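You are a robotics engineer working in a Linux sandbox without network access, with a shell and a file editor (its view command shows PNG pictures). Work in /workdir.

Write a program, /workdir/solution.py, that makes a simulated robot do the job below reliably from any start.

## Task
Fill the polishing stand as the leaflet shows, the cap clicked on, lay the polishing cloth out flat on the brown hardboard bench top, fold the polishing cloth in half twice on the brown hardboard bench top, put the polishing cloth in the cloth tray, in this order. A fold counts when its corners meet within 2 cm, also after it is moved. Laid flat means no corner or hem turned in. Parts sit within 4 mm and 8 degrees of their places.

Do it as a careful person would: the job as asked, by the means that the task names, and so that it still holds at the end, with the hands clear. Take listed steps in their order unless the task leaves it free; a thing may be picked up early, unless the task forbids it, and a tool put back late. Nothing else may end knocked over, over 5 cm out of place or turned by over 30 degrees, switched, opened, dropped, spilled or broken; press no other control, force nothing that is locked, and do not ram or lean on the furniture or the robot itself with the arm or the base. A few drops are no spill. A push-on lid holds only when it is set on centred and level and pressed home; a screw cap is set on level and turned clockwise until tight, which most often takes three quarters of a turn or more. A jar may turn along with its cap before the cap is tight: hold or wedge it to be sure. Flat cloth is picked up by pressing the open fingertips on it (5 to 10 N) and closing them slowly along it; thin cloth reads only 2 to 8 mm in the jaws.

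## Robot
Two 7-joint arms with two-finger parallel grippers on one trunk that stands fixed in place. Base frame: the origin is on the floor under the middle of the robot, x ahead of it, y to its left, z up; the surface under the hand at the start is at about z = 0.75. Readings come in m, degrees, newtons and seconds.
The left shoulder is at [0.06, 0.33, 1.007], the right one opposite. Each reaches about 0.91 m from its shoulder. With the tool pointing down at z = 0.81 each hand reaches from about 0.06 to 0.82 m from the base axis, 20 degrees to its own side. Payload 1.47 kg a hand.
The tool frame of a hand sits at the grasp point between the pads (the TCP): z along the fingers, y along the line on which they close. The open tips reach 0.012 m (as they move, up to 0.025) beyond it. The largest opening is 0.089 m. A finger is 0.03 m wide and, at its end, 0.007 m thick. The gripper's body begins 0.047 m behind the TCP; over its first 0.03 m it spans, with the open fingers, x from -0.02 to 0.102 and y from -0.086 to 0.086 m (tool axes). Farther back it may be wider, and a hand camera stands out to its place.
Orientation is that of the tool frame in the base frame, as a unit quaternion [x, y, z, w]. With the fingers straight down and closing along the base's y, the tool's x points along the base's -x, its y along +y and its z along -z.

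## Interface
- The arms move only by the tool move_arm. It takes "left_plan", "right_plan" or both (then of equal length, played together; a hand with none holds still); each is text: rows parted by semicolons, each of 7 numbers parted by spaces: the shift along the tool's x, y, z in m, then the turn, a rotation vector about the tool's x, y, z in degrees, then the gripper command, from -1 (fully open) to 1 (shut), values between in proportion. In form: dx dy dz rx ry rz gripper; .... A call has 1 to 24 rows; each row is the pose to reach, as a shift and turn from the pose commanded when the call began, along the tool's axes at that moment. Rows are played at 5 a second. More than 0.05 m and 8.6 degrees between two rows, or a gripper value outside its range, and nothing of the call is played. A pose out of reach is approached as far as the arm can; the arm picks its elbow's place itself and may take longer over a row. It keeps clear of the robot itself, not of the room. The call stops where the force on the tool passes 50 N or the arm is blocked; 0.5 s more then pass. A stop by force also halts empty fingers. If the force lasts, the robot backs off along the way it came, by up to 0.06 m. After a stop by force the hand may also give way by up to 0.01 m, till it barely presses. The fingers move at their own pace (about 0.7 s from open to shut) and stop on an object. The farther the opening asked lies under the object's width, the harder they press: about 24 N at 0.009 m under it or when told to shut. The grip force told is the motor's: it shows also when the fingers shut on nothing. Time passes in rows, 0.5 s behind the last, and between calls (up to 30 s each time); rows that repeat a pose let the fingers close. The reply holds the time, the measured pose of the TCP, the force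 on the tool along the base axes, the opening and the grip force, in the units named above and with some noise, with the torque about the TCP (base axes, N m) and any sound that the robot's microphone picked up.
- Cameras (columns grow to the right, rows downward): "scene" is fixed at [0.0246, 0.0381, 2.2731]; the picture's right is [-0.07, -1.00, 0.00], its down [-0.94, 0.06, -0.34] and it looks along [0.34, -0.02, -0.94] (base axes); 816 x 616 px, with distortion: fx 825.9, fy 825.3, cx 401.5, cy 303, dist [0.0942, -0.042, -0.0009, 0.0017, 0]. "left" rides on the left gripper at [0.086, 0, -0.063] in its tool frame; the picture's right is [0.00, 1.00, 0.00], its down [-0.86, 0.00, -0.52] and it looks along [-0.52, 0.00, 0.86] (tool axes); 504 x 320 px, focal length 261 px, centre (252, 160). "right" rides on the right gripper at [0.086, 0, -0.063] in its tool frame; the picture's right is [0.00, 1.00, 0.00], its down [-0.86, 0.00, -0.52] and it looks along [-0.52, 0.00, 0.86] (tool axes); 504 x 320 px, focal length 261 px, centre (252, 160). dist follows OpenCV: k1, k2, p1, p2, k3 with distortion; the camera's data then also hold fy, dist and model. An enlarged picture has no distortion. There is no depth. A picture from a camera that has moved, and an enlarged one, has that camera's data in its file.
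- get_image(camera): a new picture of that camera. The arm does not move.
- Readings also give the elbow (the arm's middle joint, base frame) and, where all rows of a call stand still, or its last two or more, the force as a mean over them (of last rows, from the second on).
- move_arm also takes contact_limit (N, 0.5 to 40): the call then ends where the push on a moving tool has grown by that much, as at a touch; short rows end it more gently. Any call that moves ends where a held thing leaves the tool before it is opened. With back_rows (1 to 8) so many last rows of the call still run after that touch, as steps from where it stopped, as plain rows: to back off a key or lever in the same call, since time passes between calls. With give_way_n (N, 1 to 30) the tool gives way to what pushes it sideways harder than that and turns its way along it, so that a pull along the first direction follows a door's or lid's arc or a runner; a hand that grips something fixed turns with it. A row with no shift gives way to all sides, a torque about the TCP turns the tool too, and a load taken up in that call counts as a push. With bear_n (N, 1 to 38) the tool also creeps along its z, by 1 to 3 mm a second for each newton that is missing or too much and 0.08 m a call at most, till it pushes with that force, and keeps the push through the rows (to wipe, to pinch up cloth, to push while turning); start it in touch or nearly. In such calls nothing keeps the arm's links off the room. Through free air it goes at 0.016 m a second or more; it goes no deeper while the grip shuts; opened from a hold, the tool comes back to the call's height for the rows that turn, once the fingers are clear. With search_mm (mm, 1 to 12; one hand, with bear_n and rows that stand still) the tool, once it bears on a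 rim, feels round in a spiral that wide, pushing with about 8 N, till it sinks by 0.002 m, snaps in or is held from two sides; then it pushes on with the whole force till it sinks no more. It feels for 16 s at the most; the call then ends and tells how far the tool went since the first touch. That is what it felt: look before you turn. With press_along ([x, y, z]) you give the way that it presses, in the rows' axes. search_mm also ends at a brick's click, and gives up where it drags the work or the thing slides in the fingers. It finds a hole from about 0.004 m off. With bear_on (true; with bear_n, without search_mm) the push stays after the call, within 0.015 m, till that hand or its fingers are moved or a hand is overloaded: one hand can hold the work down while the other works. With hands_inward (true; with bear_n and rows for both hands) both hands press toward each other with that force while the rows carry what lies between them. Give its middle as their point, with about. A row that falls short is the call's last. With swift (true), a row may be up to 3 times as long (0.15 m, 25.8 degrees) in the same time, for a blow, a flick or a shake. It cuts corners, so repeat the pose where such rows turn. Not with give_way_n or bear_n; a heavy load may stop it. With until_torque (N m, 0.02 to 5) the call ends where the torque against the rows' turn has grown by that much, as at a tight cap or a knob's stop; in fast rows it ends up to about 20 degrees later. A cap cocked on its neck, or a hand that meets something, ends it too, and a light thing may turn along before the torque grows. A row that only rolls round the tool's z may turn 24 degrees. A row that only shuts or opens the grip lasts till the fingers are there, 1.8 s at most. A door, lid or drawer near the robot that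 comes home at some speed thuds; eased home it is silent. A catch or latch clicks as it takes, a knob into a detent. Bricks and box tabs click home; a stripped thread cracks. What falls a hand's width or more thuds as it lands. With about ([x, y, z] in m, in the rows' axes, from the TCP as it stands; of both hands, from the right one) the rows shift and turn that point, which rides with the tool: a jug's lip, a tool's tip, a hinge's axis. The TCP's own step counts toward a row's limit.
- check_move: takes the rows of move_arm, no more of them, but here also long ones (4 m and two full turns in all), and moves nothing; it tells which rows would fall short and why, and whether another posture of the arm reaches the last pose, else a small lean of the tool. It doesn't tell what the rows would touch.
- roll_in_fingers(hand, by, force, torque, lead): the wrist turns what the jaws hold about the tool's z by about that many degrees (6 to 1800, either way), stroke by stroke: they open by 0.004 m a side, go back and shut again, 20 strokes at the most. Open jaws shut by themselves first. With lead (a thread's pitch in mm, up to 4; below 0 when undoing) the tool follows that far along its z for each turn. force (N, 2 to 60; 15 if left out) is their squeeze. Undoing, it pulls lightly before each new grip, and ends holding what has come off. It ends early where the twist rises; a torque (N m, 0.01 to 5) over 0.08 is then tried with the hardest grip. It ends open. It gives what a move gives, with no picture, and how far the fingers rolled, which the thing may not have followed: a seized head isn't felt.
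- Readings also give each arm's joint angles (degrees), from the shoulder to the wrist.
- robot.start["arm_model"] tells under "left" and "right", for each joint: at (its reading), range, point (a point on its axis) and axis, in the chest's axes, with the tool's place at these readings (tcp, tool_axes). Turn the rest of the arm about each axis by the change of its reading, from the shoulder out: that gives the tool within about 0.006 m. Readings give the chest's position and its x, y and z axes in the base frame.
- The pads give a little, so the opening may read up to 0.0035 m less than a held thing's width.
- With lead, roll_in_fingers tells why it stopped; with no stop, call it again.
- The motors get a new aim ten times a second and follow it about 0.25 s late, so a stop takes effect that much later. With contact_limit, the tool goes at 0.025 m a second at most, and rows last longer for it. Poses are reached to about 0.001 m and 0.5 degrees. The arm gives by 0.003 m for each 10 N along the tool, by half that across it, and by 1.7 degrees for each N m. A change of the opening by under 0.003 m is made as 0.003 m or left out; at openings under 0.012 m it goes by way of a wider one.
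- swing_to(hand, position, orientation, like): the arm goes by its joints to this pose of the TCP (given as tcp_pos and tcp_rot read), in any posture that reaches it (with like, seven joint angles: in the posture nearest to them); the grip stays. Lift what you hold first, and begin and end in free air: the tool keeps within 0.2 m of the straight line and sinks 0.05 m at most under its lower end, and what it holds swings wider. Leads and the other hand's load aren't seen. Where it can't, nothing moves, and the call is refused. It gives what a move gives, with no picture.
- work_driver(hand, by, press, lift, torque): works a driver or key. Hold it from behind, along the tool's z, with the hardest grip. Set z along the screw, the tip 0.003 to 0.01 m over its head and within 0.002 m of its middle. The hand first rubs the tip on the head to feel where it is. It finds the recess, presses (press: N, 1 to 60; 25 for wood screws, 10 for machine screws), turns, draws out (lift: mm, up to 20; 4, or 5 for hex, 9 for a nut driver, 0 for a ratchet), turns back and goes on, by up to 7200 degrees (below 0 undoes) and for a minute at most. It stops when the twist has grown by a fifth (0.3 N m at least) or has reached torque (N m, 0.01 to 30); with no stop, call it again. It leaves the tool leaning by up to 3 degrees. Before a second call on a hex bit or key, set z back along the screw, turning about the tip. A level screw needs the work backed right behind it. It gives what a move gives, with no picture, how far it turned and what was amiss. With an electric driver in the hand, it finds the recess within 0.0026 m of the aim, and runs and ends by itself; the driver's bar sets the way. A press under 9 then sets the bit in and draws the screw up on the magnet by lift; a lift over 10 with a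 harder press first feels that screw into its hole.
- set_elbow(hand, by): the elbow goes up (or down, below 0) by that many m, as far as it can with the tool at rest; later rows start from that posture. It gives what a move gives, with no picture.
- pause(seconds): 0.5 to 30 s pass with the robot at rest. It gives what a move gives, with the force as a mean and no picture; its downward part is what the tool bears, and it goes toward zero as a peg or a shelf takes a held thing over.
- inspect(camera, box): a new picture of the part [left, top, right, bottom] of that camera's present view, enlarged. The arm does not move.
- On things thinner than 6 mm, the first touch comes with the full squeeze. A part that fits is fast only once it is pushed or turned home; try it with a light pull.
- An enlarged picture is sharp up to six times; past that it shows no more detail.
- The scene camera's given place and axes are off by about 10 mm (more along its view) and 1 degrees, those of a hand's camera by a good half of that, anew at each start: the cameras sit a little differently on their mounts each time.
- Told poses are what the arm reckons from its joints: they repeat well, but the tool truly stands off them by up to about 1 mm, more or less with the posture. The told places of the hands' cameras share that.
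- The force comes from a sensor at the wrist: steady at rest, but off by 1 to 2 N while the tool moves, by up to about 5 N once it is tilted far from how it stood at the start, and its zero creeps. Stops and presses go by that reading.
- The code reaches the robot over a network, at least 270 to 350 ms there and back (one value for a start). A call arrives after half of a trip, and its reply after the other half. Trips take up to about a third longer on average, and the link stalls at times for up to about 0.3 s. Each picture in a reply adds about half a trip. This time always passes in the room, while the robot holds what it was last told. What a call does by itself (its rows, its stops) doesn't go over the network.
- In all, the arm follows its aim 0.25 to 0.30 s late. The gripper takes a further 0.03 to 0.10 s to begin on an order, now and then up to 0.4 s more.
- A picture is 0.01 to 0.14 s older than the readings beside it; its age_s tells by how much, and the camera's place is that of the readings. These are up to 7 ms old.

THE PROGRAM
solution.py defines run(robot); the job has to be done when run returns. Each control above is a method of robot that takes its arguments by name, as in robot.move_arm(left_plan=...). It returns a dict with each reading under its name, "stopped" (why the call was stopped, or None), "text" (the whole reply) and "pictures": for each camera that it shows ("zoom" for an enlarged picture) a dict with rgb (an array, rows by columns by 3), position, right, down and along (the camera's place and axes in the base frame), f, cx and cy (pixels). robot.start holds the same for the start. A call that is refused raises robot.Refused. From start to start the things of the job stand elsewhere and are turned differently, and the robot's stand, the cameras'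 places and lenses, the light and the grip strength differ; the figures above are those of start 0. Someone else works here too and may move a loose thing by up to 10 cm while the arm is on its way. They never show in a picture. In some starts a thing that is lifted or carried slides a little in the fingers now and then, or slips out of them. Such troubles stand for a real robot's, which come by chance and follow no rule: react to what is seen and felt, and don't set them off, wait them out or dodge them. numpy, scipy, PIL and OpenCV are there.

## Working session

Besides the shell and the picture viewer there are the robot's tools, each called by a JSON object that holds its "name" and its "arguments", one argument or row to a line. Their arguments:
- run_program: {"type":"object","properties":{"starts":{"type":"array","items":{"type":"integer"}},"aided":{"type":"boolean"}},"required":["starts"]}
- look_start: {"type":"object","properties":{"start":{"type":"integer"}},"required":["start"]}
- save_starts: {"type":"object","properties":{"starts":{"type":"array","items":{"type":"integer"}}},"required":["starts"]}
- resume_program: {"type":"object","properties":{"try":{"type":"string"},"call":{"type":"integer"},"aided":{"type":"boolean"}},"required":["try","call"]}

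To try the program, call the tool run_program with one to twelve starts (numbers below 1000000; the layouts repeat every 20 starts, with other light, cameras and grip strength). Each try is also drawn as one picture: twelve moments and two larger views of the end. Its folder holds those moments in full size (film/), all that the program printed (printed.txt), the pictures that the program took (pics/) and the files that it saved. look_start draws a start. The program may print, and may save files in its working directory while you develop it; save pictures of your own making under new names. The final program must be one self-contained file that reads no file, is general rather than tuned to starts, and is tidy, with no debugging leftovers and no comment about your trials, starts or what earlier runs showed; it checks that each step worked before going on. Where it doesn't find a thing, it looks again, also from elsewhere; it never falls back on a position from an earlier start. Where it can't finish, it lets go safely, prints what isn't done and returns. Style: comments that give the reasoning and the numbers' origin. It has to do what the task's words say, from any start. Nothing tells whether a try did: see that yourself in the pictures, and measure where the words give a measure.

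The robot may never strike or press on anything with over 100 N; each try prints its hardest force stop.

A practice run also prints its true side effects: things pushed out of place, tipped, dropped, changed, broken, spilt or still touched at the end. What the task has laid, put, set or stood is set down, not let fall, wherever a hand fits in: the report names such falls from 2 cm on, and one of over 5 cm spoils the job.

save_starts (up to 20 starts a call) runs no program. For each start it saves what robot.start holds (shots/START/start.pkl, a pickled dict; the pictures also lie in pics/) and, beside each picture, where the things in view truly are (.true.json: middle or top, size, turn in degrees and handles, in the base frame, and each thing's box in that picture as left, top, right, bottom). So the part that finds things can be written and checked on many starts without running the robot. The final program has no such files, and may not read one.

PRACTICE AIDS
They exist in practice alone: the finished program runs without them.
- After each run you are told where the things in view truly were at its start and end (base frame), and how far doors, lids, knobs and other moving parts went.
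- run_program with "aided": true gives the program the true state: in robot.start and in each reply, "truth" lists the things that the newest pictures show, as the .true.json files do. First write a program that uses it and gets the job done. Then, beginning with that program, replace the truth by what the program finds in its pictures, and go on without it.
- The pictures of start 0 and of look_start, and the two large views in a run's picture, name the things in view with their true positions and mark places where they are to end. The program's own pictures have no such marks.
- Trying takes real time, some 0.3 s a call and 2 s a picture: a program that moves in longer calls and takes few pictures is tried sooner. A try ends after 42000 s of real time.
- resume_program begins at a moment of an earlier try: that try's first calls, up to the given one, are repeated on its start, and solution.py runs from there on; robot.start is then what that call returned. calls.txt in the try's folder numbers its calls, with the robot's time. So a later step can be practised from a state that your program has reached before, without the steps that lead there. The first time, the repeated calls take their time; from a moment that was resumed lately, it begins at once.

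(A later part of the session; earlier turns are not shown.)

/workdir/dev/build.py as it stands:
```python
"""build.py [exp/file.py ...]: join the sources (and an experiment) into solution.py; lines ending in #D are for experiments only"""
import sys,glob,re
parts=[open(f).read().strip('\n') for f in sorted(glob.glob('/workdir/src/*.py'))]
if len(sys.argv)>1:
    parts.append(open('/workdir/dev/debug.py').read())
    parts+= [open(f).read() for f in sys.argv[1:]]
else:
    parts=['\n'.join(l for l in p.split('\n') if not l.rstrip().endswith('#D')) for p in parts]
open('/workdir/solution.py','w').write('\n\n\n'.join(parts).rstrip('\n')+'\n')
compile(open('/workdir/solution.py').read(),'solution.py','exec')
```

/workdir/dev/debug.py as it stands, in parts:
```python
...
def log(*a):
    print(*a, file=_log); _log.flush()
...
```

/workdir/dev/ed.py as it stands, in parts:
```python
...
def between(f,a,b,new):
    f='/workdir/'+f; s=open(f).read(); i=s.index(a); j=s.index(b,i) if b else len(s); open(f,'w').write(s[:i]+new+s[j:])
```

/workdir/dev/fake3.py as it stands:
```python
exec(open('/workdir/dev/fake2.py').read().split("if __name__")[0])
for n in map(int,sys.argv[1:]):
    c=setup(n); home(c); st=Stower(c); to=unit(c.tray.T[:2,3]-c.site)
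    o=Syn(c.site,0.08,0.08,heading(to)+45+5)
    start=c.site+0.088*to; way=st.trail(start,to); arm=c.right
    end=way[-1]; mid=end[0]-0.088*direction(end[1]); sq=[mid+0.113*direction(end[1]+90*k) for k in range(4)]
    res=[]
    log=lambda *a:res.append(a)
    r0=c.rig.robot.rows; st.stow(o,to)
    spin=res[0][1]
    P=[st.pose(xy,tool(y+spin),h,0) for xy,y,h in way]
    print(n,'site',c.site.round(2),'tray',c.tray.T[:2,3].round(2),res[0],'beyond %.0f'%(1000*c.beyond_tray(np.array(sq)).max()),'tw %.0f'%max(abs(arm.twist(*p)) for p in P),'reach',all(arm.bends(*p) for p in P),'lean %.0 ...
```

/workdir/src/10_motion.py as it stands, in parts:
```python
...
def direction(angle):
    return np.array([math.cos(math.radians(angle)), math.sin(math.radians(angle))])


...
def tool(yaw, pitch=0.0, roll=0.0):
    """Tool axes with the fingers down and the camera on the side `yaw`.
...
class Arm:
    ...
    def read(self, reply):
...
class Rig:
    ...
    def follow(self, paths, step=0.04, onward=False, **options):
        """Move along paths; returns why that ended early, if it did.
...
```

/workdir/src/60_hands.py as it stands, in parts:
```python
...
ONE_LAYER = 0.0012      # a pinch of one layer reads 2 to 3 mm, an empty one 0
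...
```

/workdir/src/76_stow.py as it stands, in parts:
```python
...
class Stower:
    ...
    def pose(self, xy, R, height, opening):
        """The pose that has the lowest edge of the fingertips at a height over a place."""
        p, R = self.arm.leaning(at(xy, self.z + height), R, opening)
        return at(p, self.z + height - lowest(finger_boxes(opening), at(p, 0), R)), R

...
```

```bash
cd /workdir && sed -n 1,279p src/30_shapes.py; sed -n 150,302p src/20_camera.py
```

```text
# ----------------------------------------------------------------------------
# The rigid things, and how they are found
# ----------------------------------------------------------------------------


class Shape:
    """A thing's model about the middle of its foot.

    solids: convex point clouds whose outlines are looked for. marks: level
    outlines on top of it. symmetry: the turn in degrees that changes nothing.
    """

    def __init__(self, name, colour, solids, marks, symmetry):
        self.name, self.colour, self.solids, self.marks, self.symmetry = name, colour, solids, marks, symmetry
        self.points = np.concatenate(solids)
        self.height = self.points[:, 2].max()
        self.width = 2 * self.points[:, 1].max()
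        self.waist = UP * solids[0][:, 2].max() / 2        # the middle of its body
        # In the shade white takes on the tint of the bench or the cloth beside it.
        self.shades = [colour, "shaded white"] if colour == "white" else [colour]

    @cached_property
    def cloud(self):
        """Points about 4 mm apart on the thing's surface, to keep the hand clear of."""
        clouds = [self.points] + [mark - [0, 0, drop] for mark in self.marks
                                  for drop in np.arange(0, mark[0, 2], 0.008)]
        for solid in self.solids:
            steps = [np.linspace(low, high, math.ceil((high - low) / 0.004) + 1)
                     for low, high in zip(solid.min(axis=0), solid.max(axis=0))]
            grid = np.stack(np.meshgrid(*steps), -1).reshape(-1, 3)
            faces = spatial.ConvexHull(solid).equations
            depth = -(grid @ faces[:, :3].T + faces[:, 3]).max(axis=1)
            clouds.append(grid[(depth > -0.001) & (depth < 0.002)])
        return np.concatenate(clouds)

    def edges(self, view, T):
        """Points and directions, in the thing's own frame, of the edges that the view shows."""
        spacing = max(0.003, self.width / 40)
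        hulls = [cv2.convexHull(view.project(moved(T, s)).astype(np.float32), returnPoints=False)[:, 0]
                 for s in self.solids]
        outlines = [view.project(moved(T, s[hull])).astype(np.float32) for s, hull in zip(self.solids, hulls)]
        edges = []
        for k, (solid, hull) in enumerate(zip(self.solids, hulls)):
            points, tangents = polyline(solid[hull], spacing)
            keep = [all(cv2.pointPolygonTest(other, (float(u), float(v)), True) < -1
                        for j, other in enumerate(outlines) if j != k)
                    for u, v in view.project(moved(T, points))]
            edges.append((points[keep], tangents[keep]))
        eye = moved(np.linalg.inv(T), view.place)
        edges += [polyline(mark, spacing) for mark in self.marks if eye[2] > mark[0, 2] + 0.01]
        points, tangents = join(edges)
        seen = view.sees(moved(T, points))
        return points[seen], tangents[seen]

    def silhouette(self, view, T):
        image = np.zeros(view.rgb.shape[:2], np.float32)
        for solid in self.solids:
            view.fill(image, moved(T, solid), 1.0)
        return image


class Thing:
    """A shape, where it was last seen, and how sure that find was."""

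    def __init__(self, shape, T, rating=1.0):
        self.shape, self.T, self.rating = shape, T, rating

    @property
    def middle(self):
        return moved(self.T, self.shape.waist)

    @property
    def cloud(self):
        return moved(self.T, self.shape.cloud)

    @property
    def tilt(self):
        return math.degrees(math.acos(np.clip(self.T[2, 2], -1, 1)))

    @property
    def upended(self):
        """The pose that has foot and top changed over."""
        return self.T @ frame(2 * self.shape.waist, turn([1, 0, 0], 180))


def lathe(*profile, xy=(0.0, 0.0)):
    """A round solid from pairs of radius and height."""
    return np.concatenate([circle(xy, radius, z) for radius, z in profile])


def bar(colour):
    return Shape(colour + " bar", colour, [box_corners([-0.0123, -0.0123, 0.0], [0.0123, 0.0123, 0.06])],
                 [rectangle([0, 0], 0.0121, 0.0121, 0.06)], 90)


# Sizes in m, triangulated from calibrated hand camera pictures.
BARS = [bar(colour) for colour in ("brown", "white", "green", "blue")]     # the leaflet's order
WHEEL = Shape("felt wheel", "white", [lathe((0.0152, 0.0), (0.017, 0.002), (0.017, 0.018), (0.0152, 0.02))],
              [circle([0, 0], 0.004, 0.02, 12)], 0)
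BOTTLE = Shape("bottle", "navy", [lathe((0.0195, 0.002), (0.0195, 0.063), (0.017, 0.070), (0.011, 0.077)),
                                  lathe((0.0087, 0.078), (0.0087, 0.091))], [], 0)
CAP = Shape("cap", "yellow", [lathe((0.012, 0.0), (0.012, 0.017))], [], 0)

# The stand's own frame has the pockets behind (+x), the ring on the right (-y).
PLATE_TOP, BLOCK_TOP, RING_TOP, PEG_TOP = 0.008, 0.030, 0.032, 0.038
POCKETS = [(0.032, y) for y in (0.090, 0.048, 0.006, -0.036)]               # in the order of BARS
PEGS = [(-0.034, y) for y in (0.081, 0.027, -0.027, -0.081)]
RING = (0.030, -0.084)
STAND = Shape("stand", "wood",
              [box_corners([-0.0595, -0.1145, 0.002], [0.0595, 0.1145, 0.0075]),
               box_corners([0.011, -0.057, PLATE_TOP], [0.053, 0.111, BLOCK_TOP]),
               lathe((0.0245, PLATE_TOP), (0.0245, RING_TOP), xy=RING)],
              [rectangle([0.032, 0.027], 0.021, 0.084, BLOCK_TOP), circle(RING, 0.0245, RING_TOP)]
              + [rectangle(xy, 0.0145, 0.0145, BLOCK_TOP) for xy in POCKETS]
              + [circle(xy, 0.0026, PEG_TOP - 0.001, 12) for xy in PEGS], 360)
TRAY_FLOOR = 0.004
TRAY_HALF, TRAY_TOP = 0.115, 0.030
TRAY = Shape("tray", "grey", [np.concatenate([lathe((0.008, 0.002), (0.008, TRAY_TOP), xy=xy) for xy in
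                                              rectangle([0, 0], TRAY_HALF - 0.008, TRAY_HALF - 0.008, 0)])], [], 90)


def fit_pose(shape, T, views, slack, reaches=(0.004, 0.002, 0.001), axes=None):
    """Refine a thing's pose until its model's edges lie on the pictures'.

    `slack` tells how far it may shift (m) along and turn (radians) about each
    of `axes`, the base's by default. Returns the pose and the share of the
    model's edge that is found where it should be.
    """
    slack = np.asarray(slack, float)
    free = slack > 0
    axes = np.eye(3) if axes is None else axes
    pivot = moved(T, shape.waist)

    def pose(x):
        step = np.zeros(6)
        step[free] = x * slack[free]
        R = Rotation.from_rotvec(axes @ step[3:]).as_matrix()
        return frame(pivot + axes @ step[:3] - R @ pivot, R) @ T

    def misfit(x, found):
        now = pose(x)
        return np.concatenate([((view.project(moved(now, points)) - pixels) * across).sum(axis=1)
                               for view, points, pixels, across, _ in found])

    x = np.zeros(free.sum())
    for reach in reaches:
        found, now = [], pose(x)
        for view in views:
            points, tangents = shape.edges(view, now)
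            if len(points) > 5:
                found.append((view, points, *find_edges(view, moved(now, points), tangents @ now[:3, :3].T, reach)))
        if not found:
            return T, 0.0
        # Steps of colour under 12 grey levels are grain; from 36 on they count in full.
        weight = np.clip((np.concatenate([entry[4] for entry in found]) - 12) / 24, 0, 1)
        pixel = np.mean([view.f / np.linalg.norm(view.place - pivot) for view, *_ in found])
        scale = max(0.6, 0.4 * reach * pixel)
        for _ in range(4):
            error = misfit(x, found)
            J = np.array([(misfit(x + 1e-3 * e, found) - error) / 1e-3 for e in np.eye(len(x))]).T
            w = weight / (scale ** 2 + error ** 2)
            x = x - np.linalg.solve(J.T @ (J * w[:, None]) + np.eye(len(x)), J.T @ (w * error) + x)
    return pose(x), float(np.mean(weight * (np.abs(misfit(x, found)) < max(1.0, 0.0008 * pixel))))


ON_BENCH = (0.01, 0.01, 0, 0, 0, 0.3)       # slack of a thing that rests on a level top
ANYHOW = (0.01, 0.01, 0.01, 0.3, 0.3, 0.3)  # and of one that has fallen on other things


def colour_match(shape, T, views):
    """How much of the thing's outline has its colour, less how much of the strip round it has."""
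    matches = []
    for view in views:
        body = shape.silhouette(view, T)
        core = cv2.erode(body, np.ones((3, 3), np.uint8)) * view.clear > 0
        strip = (cv2.dilate(body, np.ones((11, 11), np.uint8)) - cv2.dilate(body, np.ones((5, 5), np.uint8)))
        if core.sum() > min(0.5 * body.sum(), 4000) > 10:
            matches.append([mask[core].mean() - mask[strip > 0].mean() for mask in map(view.mask, shape.shades)])
    return float(np.mean(matches, axis=0).max()) if matches else 0.0


def votes(views, colour, chart, z):
    """For each cell at height z, the share of the views that show the colour there."""
    points = chart.points(z)
    seen = sum(view.sample(view.clear, points) for view in views)
    return sum(view.sample(view.mask(colour) * view.clear, points) for view in views) / np.maximum(seen, 1.5)


def peaks(score, chart, least, apart, count):
    """The best places of a chart, at least `apart` from each other."""
    score, places = score.copy(), []
    while len(places) < count and score.max() > least:
        i, j = np.unravel_index(score.argmax(), score.shape)
        places.append(chart.place([j, i]))
        cv2.circle(score, (int(j), int(i)), round(apart / chart.cell), -1.0, -1)
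    return places


def disc_mean(image, chart, outer, inner=0.0):
    n = math.ceil(outer / chart.cell)
    radius = np.hypot(*np.mgrid[-n:n + 1, -n:n + 1]) * chart.cell
    kernel = ((radius <= outer) & (radius >= inner)).astype(np.float32)
    return cv2.filter2D(image, -1, kernel / kernel.sum())


def best_pose(shape, guesses, views, slack=ON_BENCH, reaches=(0.004, 0.002, 0.001), axes=None):
    """The best fit from several first guesses, rated by edges and colour alike."""
    fits = [fit_pose(shape, T, views, slack, reaches, axes) for T in guesses]
    T, edges = max(fits, key=lambda fit: fit[1])
    return T, math.sqrt(edges * max(colour_match(shape, T, views), 0.0))


def nearest_views(views, point, count=3):
    showing = [view for view in views if view.sees(np.asarray(point), 12)]
    return sorted(showing, key=lambda view: np.linalg.norm(view.place - point))[:count]


def find_standing(shape, views, chart, z, within, count):
    """Poses and ratings of upright parts: columns of the colour with none round their tops."""
    top = min(shape.height - 0.003, 0.06)
    radius, scores, found = shape.width / 2, [], []
    for shade in shape.shades:
        levels = [votes(views, shade, chart, z + h) for h in (0.35 * top, top)]
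        scores.append(disc_mean(np.minimum(*levels), chart, 0.8 * radius)
                      - disc_mean(levels[1], chart, 1.4 * radius + 0.008, 1.4 * radius + 0.002))
    for xy in peaks(np.max(scores, axis=0) * within, chart, 0.15, shape.width, count):
        yaws = range(0, shape.symmetry, 22) if shape.symmetry else [0]
        found.append(best_pose(shape, [frame(at(xy, z), turn(UP, yaw)) for yaw in yaws],
                               nearest_views(views, at(xy, z + top))))
    return found


def fallen_poses(shape, middle, tilts):
    """First guesses for a part that lies or leans about a middle; only the bottle's ends differ."""
    return [frame(middle, turn(UP, yaw) @ turn([0, 1, 0], tilt)) @ frame(-shape.waist)
            for tilt in tilts for yaw in range(0, 180 if tilt == 90 and shape is not BOTTLE else 360,
                                               20 if tilt == 90 else 60 if tilt else 360)]


def find_fallen(shape, views, chart, z, within, count, tilts=(90, 25)):
    """Poses and ratings of parts that lie on the bench or on other things: lone spots of the colour."""
    heights = min(shape.width, shape.height) / 2 + np.arange(0.002, 0.062, 0.007)
    reach = math.hypot(shape.width, shape.height) / 2
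    levels = [votes(views, shade, chart, z + height) for shade in shape.shades for height in heights]
    scores = [disc_mean(level, chart, 0.4 * shape.width) - disc_mean(level, chart, reach + 0.008, reach) for level in levels]
    found = []
    for xy in peaks(np.max(scores, axis=0) * within, chart, 0.3, reach, count):
        # A tall spot scores at several heights; its middle is at the middle one.
        column = np.array([chart.lookup(score, xy[None])[0] for score in scores])
        middles = [at(xy, z + np.tile(heights, len(shape.shades))[column > 0.9 * column.max()].mean())]
        # A long one scores all along, so the middle of its whole patch is tried as well.
        labels = ndimage.label(levels[column.argmax()] > 0.7)[0]
        patch = labels == labels[tuple(chart.pixel(xy)[::-1].round().astype(int))]
        centre = chart.points(middles[0][2])[patch].mean(axis=0)
        middles += [centre] * (0.004 < math.dist(centre, middles[0]) < reach)
        found.append(max((best_pose(shape, fallen_poses(shape, middle, tilts), nearest_views(views, middle, 4), ANYHOW)
                          for middle in middles), key=lambda fit: fit[1]))
    return found


def find_fixture(shape, views, chart, z, within):
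    """Pose and rating of the stand or the tray: a rectangle of its colour on the bench."""
    colour = votes(views, shape.colour, chart, z + 0.015) * within
    half = shape.points[:, :2].max(axis=0)
    n = math.ceil((np.linalg.norm(half) + 0.02) / chart.cell)
    offsets = np.stack(np.mgrid[-n:n + 1, -n:n + 1], -1) * chart.cell
    options = []
    for yaw in range(0, min(shape.symmetry, 180), 5):
        beyond = (np.abs(offsets @ turn(UP, yaw)[:2, :2]) - half).max(axis=-1)
        inside, around = beyond < 0, (beyond > 0.004) & (beyond < 0.02)
        score = cv2.filter2D(colour, -1, (inside / inside.sum() - 0.5 * around / around.sum()).astype(np.float32),
                             borderType=cv2.BORDER_CONSTANT)
        options.append((score.max(), yaw, peaks(score, chart, -1.0, 0.1, 1)[0]))
    _, yaw, xy = max(options, key=lambda option: option[0])
    guesses = [frame(at(xy, z), turn(UP, yaw + flip)) for flip in ((0, 180) if shape.symmetry > 180 else (0,))]
    # What stands on it may hide its middle, so a view counts by how much of its rim it shows.
    rim = moved(guesses[0], polyline(rectangle([0, 0], *half, 0), 0.02)[0])
    views = sorted((view for view in views if view.sees(rim).mean() > 0.4), key=lambda view: math.dist(view.place, at(xy, z)))
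    return best_pose(shape, guesses, views[:4], reaches=(0.01, 0.005, 0.002, 0.001))


def camera_pose(place, yaw, pitch=CAMERA_LEAN):
    """The tool pose that puts the hand's camera at `place`."""
    R = tool(yaw, pitch)
    return np.asarray(place, float) - R @ CAMERA_PLACE, R


def aimed_pose(target, yaw, pitch, distance):
    """The tool pose from which the hand's camera looks straight at `target`."""
    return camera_pose(target - distance * tool(yaw, pitch) @ CAMERA_AXES[:, 2], yaw, pitch)


def bench_colour(image, known=None):
    """The bench's colour in a picture: the commonest reddish brown, or the one like `known`."""
    rgb = image[::4, ::4].reshape(-1, 3).astype(np.float32) + 1
    red, blue = np.log(rgb[:, 0] / rgb[:, 1]), np.log(rgb[:, 2] / rgb[:, 1])
    brown = (red > 0.15) & (red < 0.6) & (blue > -0.5) & (blue < 0.0) & (rgb[:, 1] > 45)
    if known is not None:
        # The wood and the cloth are yellower than the bench at any exposure.
        brown &= np.abs(red + blue - math.log(known[0] * known[2] / known[1] ** 2)) < 0.07
    if brown.sum() < 100:
        return np.array([175.0, 125.0, 100.0], np.float32) if known is None else known
    for _ in range(3):
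        near = np.hypot(red - np.median(red[brown]), blue - np.median(blue[brown])) < 0.12
        brown = brown & near if (brown & near).any() else brown
    return np.median(rgb[brown], axis=0)


def bench_grain(view, chart, z):
    """The bench's mottling laid out on the chart, and where it is to be trusted."""
    tone = view.tone
    plain = cv2.erode(view.mask("bench"), np.ones((5, 5), np.uint8))
    points = chart.points(z)
    weight = (view.sample(plain, points) > 0.99).astype(np.float32)
    grey = view.sample(np.ascontiguousarray(tone[..., 2] + 0.3 * (tone[..., 0] + tone[..., 1])), points)

    def smooth(sigma):
        return (cv2.GaussianBlur(grey * weight, (0, 0), sigma)
                / np.maximum(cv2.GaussianBlur(weight, (0, 0), sigma), 1e-3))

    # Shadows move with the arm. Their edges are far stronger than the grain.
    grain = smooth(1.0) - smooth(4.0)
    strong = np.abs(grain) > 5 * np.median(np.abs(grain[weight > 0])) + 0.01 if weight.any() else weight > 0
    weight *= 1 - cv2.dilate(strong.astype(np.uint8), np.ones((7, 7), np.uint8))
    return grain * weight, weight


def grain_matches(views, z, reach):
    """Pixels of pairs of views that show the same spot of the bench."""
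    middle = np.mean([v.on_plane(v.centre, z)[:2] for v in views], axis=0)
    chart = Chart(middle - 0.3, middle + 0.3, 0.0015)
    grains = [bench_grain(v, chart, z) for v in views]
    half, matches = 18, []
    grid = range(half + reach, min(chart.shape) - half - reach, 26)
    for a in range(len(views)):
        for b in range(a + 1, len(views)):
            spots = []
            for i in grid:
                for j in grid:
                    patch = np.s_[i - half:i + half + 1, j - half:j + half + 1]
                    if min(grains[a][1][patch].mean(), grains[b][1][patch].mean()) < 0.8:
                        continue
                    around = grains[b][0][i - half - reach:i + half + reach + 1, j - half - reach:j + half + reach + 1]
                    score = cv2.matchTemplate(around, grains[a][0][patch], cv2.TM_CCOEFF_NORMED)
                    _, best, _, (x, y) = cv2.minMaxLoc(score)
                    if best > 0.5 and 0 < x < 2 * reach and 0 < y < 2 * reach:
                        spots.append([[j, i], [j + x - reach + peak_shift(*score[y, x - 1:x + 2]),
                                               i + y - reach + peak_shift(*score[y - 1:y + 2, x])]])
            if spots:
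                xy = chart.place(spots)
                points = np.dstack([xy, np.full(xy.shape[:2], z)])
                matches.append((a, b, views[a].project(points[:, 0]), views[b].project(points[:, 1])))
    return matches


def peak_shift(before, best, after):
    """Where a parabola through three samples peaks, from the middle one."""
    return 0.5 * (before - after) / min(before - 2 * best + after, -1e-9)


def fit_mount(views, z, doubt=0.01):
    """The camera's error of mounting and the bench's height, from views turned every way.

    With the right figures, all views put a spot of the bench at one place.
    Returns them with the number of matches that agree within a millimetre.
    `doubt` is by how much the given height may be off.
    """
    x, agreed = np.zeros(7), 0
    # The shift and the turn are what the robot's description allows for.
    expected = np.r_[[0.005] * 3, [0.01] * 3, doubt]

    def misfit(x, matches):
        for v in views:
            v.correct(x)
        return np.concatenate([(views[a].on_plane(p, z + x[6]) - views[b].on_plane(q, z + x[6]))[:, :2]
                               for a, b, p, q in matches])

    for reach, scale in ((14, 0.002), (4, 0.0006)):
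        matches = grain_matches(views, z + x[6], reach)
        if not matches:
            break
        x = optimize.least_squares(lambda x: np.r_[misfit(x, matches).ravel() / scale, x / expected],
                                   x, loss="cauchy", x_scale=expected).x
        agreed = int((np.linalg.norm(misfit(x, matches), axis=1) < 0.001).sum())
    return x[:6], z + x[6], agreed


def polyline(corners, spacing, closed=True):
    """Points along straight edges, clear of the corners, and their directions."""
    corners = np.asarray(corners, float)
    points, tangents = [], []
    for a, b in zip(corners, np.roll(corners, -1, axis=0) if closed else corners[1:]):
        count = max(1, round(np.linalg.norm(b - a) / spacing))
        points.append(a + np.outer((np.arange(count) + 0.5) / count, b - a))
        tangents.append(np.tile(unit(b - a), (count, 1)))
    return np.concatenate(points), np.concatenate(tangents)


def circle(xy, radius, z, count=24):
    angle = np.arange(count) * 2 * np.pi / count
    return np.c_[xy[0] + radius * np.cos(angle), xy[1] + radius * np.sin(angle), np.full(count, z)]


def rectangle(xy, half_x, half_y, z):
    return np.array([[xy[0] + a * half_x, xy[1] + b * half_y, z] for a, b in ((-1, -1), (1, -1), (1, 1), (-1, 1))])


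def join(edges):
    return tuple(np.concatenate(column) for column in zip(*edges))


def find_edges(view, points, tangents, reach):
    """The strongest step of colour within `reach` m across each point of a model's edge.

    Returns where it lies, the direction across it, and its strength.
    """
    pixels = view.project(points)
    along = view.project(points + 1e-4 * tangents) - pixels
    across = along[:, ::-1] * [1, -1] / np.maximum(np.linalg.norm(along, axis=1, keepdims=True), 1e-9)
    span = max(2.0, reach * view.f / np.median((points - view.place) @ view.axes[:, 2]))
    steps = np.arange(-math.ceil(2 * span) - 3, math.ceil(2 * span) + 4) / 2
    uv = (pixels[:, None] + steps[None, :, None] * across[:, None]).astype(np.float32)
    image = cv2.GaussianBlur(view.rgb.astype(np.float32), (0, 0), 0.7)
    profile = cv2.remap(image, uv[..., 0], uv[..., 1], cv2.INTER_LINEAR, borderMode=cv2.BORDER_REPLICATE)
    slope, steps = np.linalg.norm(profile[:, 4:] - profile[:, :-4], axis=2), steps[2:-2]
    peak = (slope[:, 1:-1] >= slope[:, :-2]) & (slope[:, 1:-1] > slope[:, 2:])
    merit = peak * np.sqrt(slope[:, 1:-1]) * np.exp(-0.5 * (steps[1:-1] / span) ** 2)
    row, k = np.arange(len(points)), merit.argmax(axis=1) + 1
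    before, best, after = slope[row, k - 1], slope[row, k], slope[row, k + 1]
    offset = steps[k] + 0.25 * (before - after) / np.minimum(before - 2 * best + after, -1e-6)
    strength = np.where(peak[row, k - 1], best, 0.0)
    return pixels + np.where(strength > 0, offset, 0.0)[:, None] * across, across, strength
```

```bash
cd /workdir && python3 - <<'EOF'
exec(open('/workdir/dev/ed.py').read())
f='src/76_stow.py'
between(f,'            for first in range(0, len(way), 5):','        # The tent must have room','''            for first in range(0, len(way), 5):
                part = way[first:first + 5]
                # Should the tray have been moved, the last part of the way may come down on its wall.
                care = {"contact_limit": 6} if part[-1] is way[-1] else {}
                if arm.width < ONE_LAYER or rig.follow(
                        {arm: [(*self.pose(xy, tool(yaw + spin), height, 0.0), 0.0) for xy, yaw, height in part]},
                        0.012, onward=True, **care):
                    log("   tow ends", first, "w %.1f" % (1000 * arm.width))  #D
                    break
                out = direction(part[2][1])
''')
EOF
tail -32 src/76_stow.py; python3 dev/fake3.py 0 9 | cut -c1-170; sed -i 's/^SAB=.*/SAB={}/; s/^LIMIT=.*/LIMIT=75/' exp/w2.py; python3 dev/build.py exp/lib3.py exp/w2.py; du -sh runs; df -h /workdir | tail -1
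```

```text
    def stow(self, outline, heart):
        """One attempt; returns the way that the heart points after it."""
        rig, arm, hands = self.rig, self.arm, self.hands
        out = spun(outline.axes(spun(heart, 45))[1], -45)
        start = max(outline.box, key=lambda xy: xy @ out) - TENT_INSET * out
        way = self.trail(start, out)
        spin = min((0, 180), key=lambda spin: max(abs(wrap(yaw + spin - arm.azimuth(xy))) for xy, yaw, _ in way))
        yaw = arm.azimuth(start) + wrap(heading(out) + spin - arm.azimuth(start))
        pitch = next(hands.pitches_for(arm, start, yaw, OPEN), None)
        log("  stow spin", spin, "pitch", pitch, "turn %.0f" % wrap(way[-1][1] - heading(out)))  #D
        if pitch is None:
            return out
        rig.park(self.place.left)
        rig.travel({arm: (*self.pose(start, tool(yaw, pitch), POISED, OPEN), OPEN)}, self.z + CROSSING, ROW_STEP)
        if self.place.in_place(outline, {arm: start}) and hands.land({arm: start}, TENT_PRESS):
            rig.follow({arm: [(None, None, opening) for opening in [*np.linspace(OPEN, 0, 12)[1:], 0, 0]]},
                       onward=True, bear_n=TENT_PRESS)
            log("   tent w %.1f" % (1000 * arm.width))  #D
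            for first in range(0, len(way), 5):
                part = way[first:first + 5]
                # Should the tray have been moved, the last part of the way may come down on its wall.
                care = {"contact_limit": 6} if part[-1] is way[-1] else {}
                if arm.width < ONE_LAYER or rig.follow(
                        {arm: [(*self.pose(xy, tool(yaw + spin), height, 0.0), 0.0) for xy, yaw, height in part]},
                        0.012, onward=True, **care):
                    log("   tow ends", first, "w %.1f" % (1000 * arm.width))  #D
                    break
                out = direction(part[2][1])
        # The tent must have room to sink, or it would cling to the fingers.
        opening = next((wide for wide in (0.06, 0.05, 0.04, 0.03) if hands.room(arm.p, arm.R, wide) > 0.004), 0.02)
        hands.withdraw([arm], opening)
        return out
tray [ 0.58  -0.373] -126.0 1.0
site [0.505 0.005] [ 0.01  -0.005] -0.07011827350388994
0 site [0.5 0. ] tray [ 0.58 -0.37] ('  stow spin', 0, 'pitch', 0, 'turn -9') beyond -31 tw 106 reach True lean 0 room 28 open 0.06 stand 131 rows 161
9 site [0.5 0.2] tray [ 0.47 -0.08] ('  stow spin', 180, 'pitch', 0, 'turn -37') beyond -15 tw 63 reach True lean 0 room 27 open 0.06 stand 71 rows 152
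1.7G	runs
/dev/vda        252G  3.3G   78G   5% /
```

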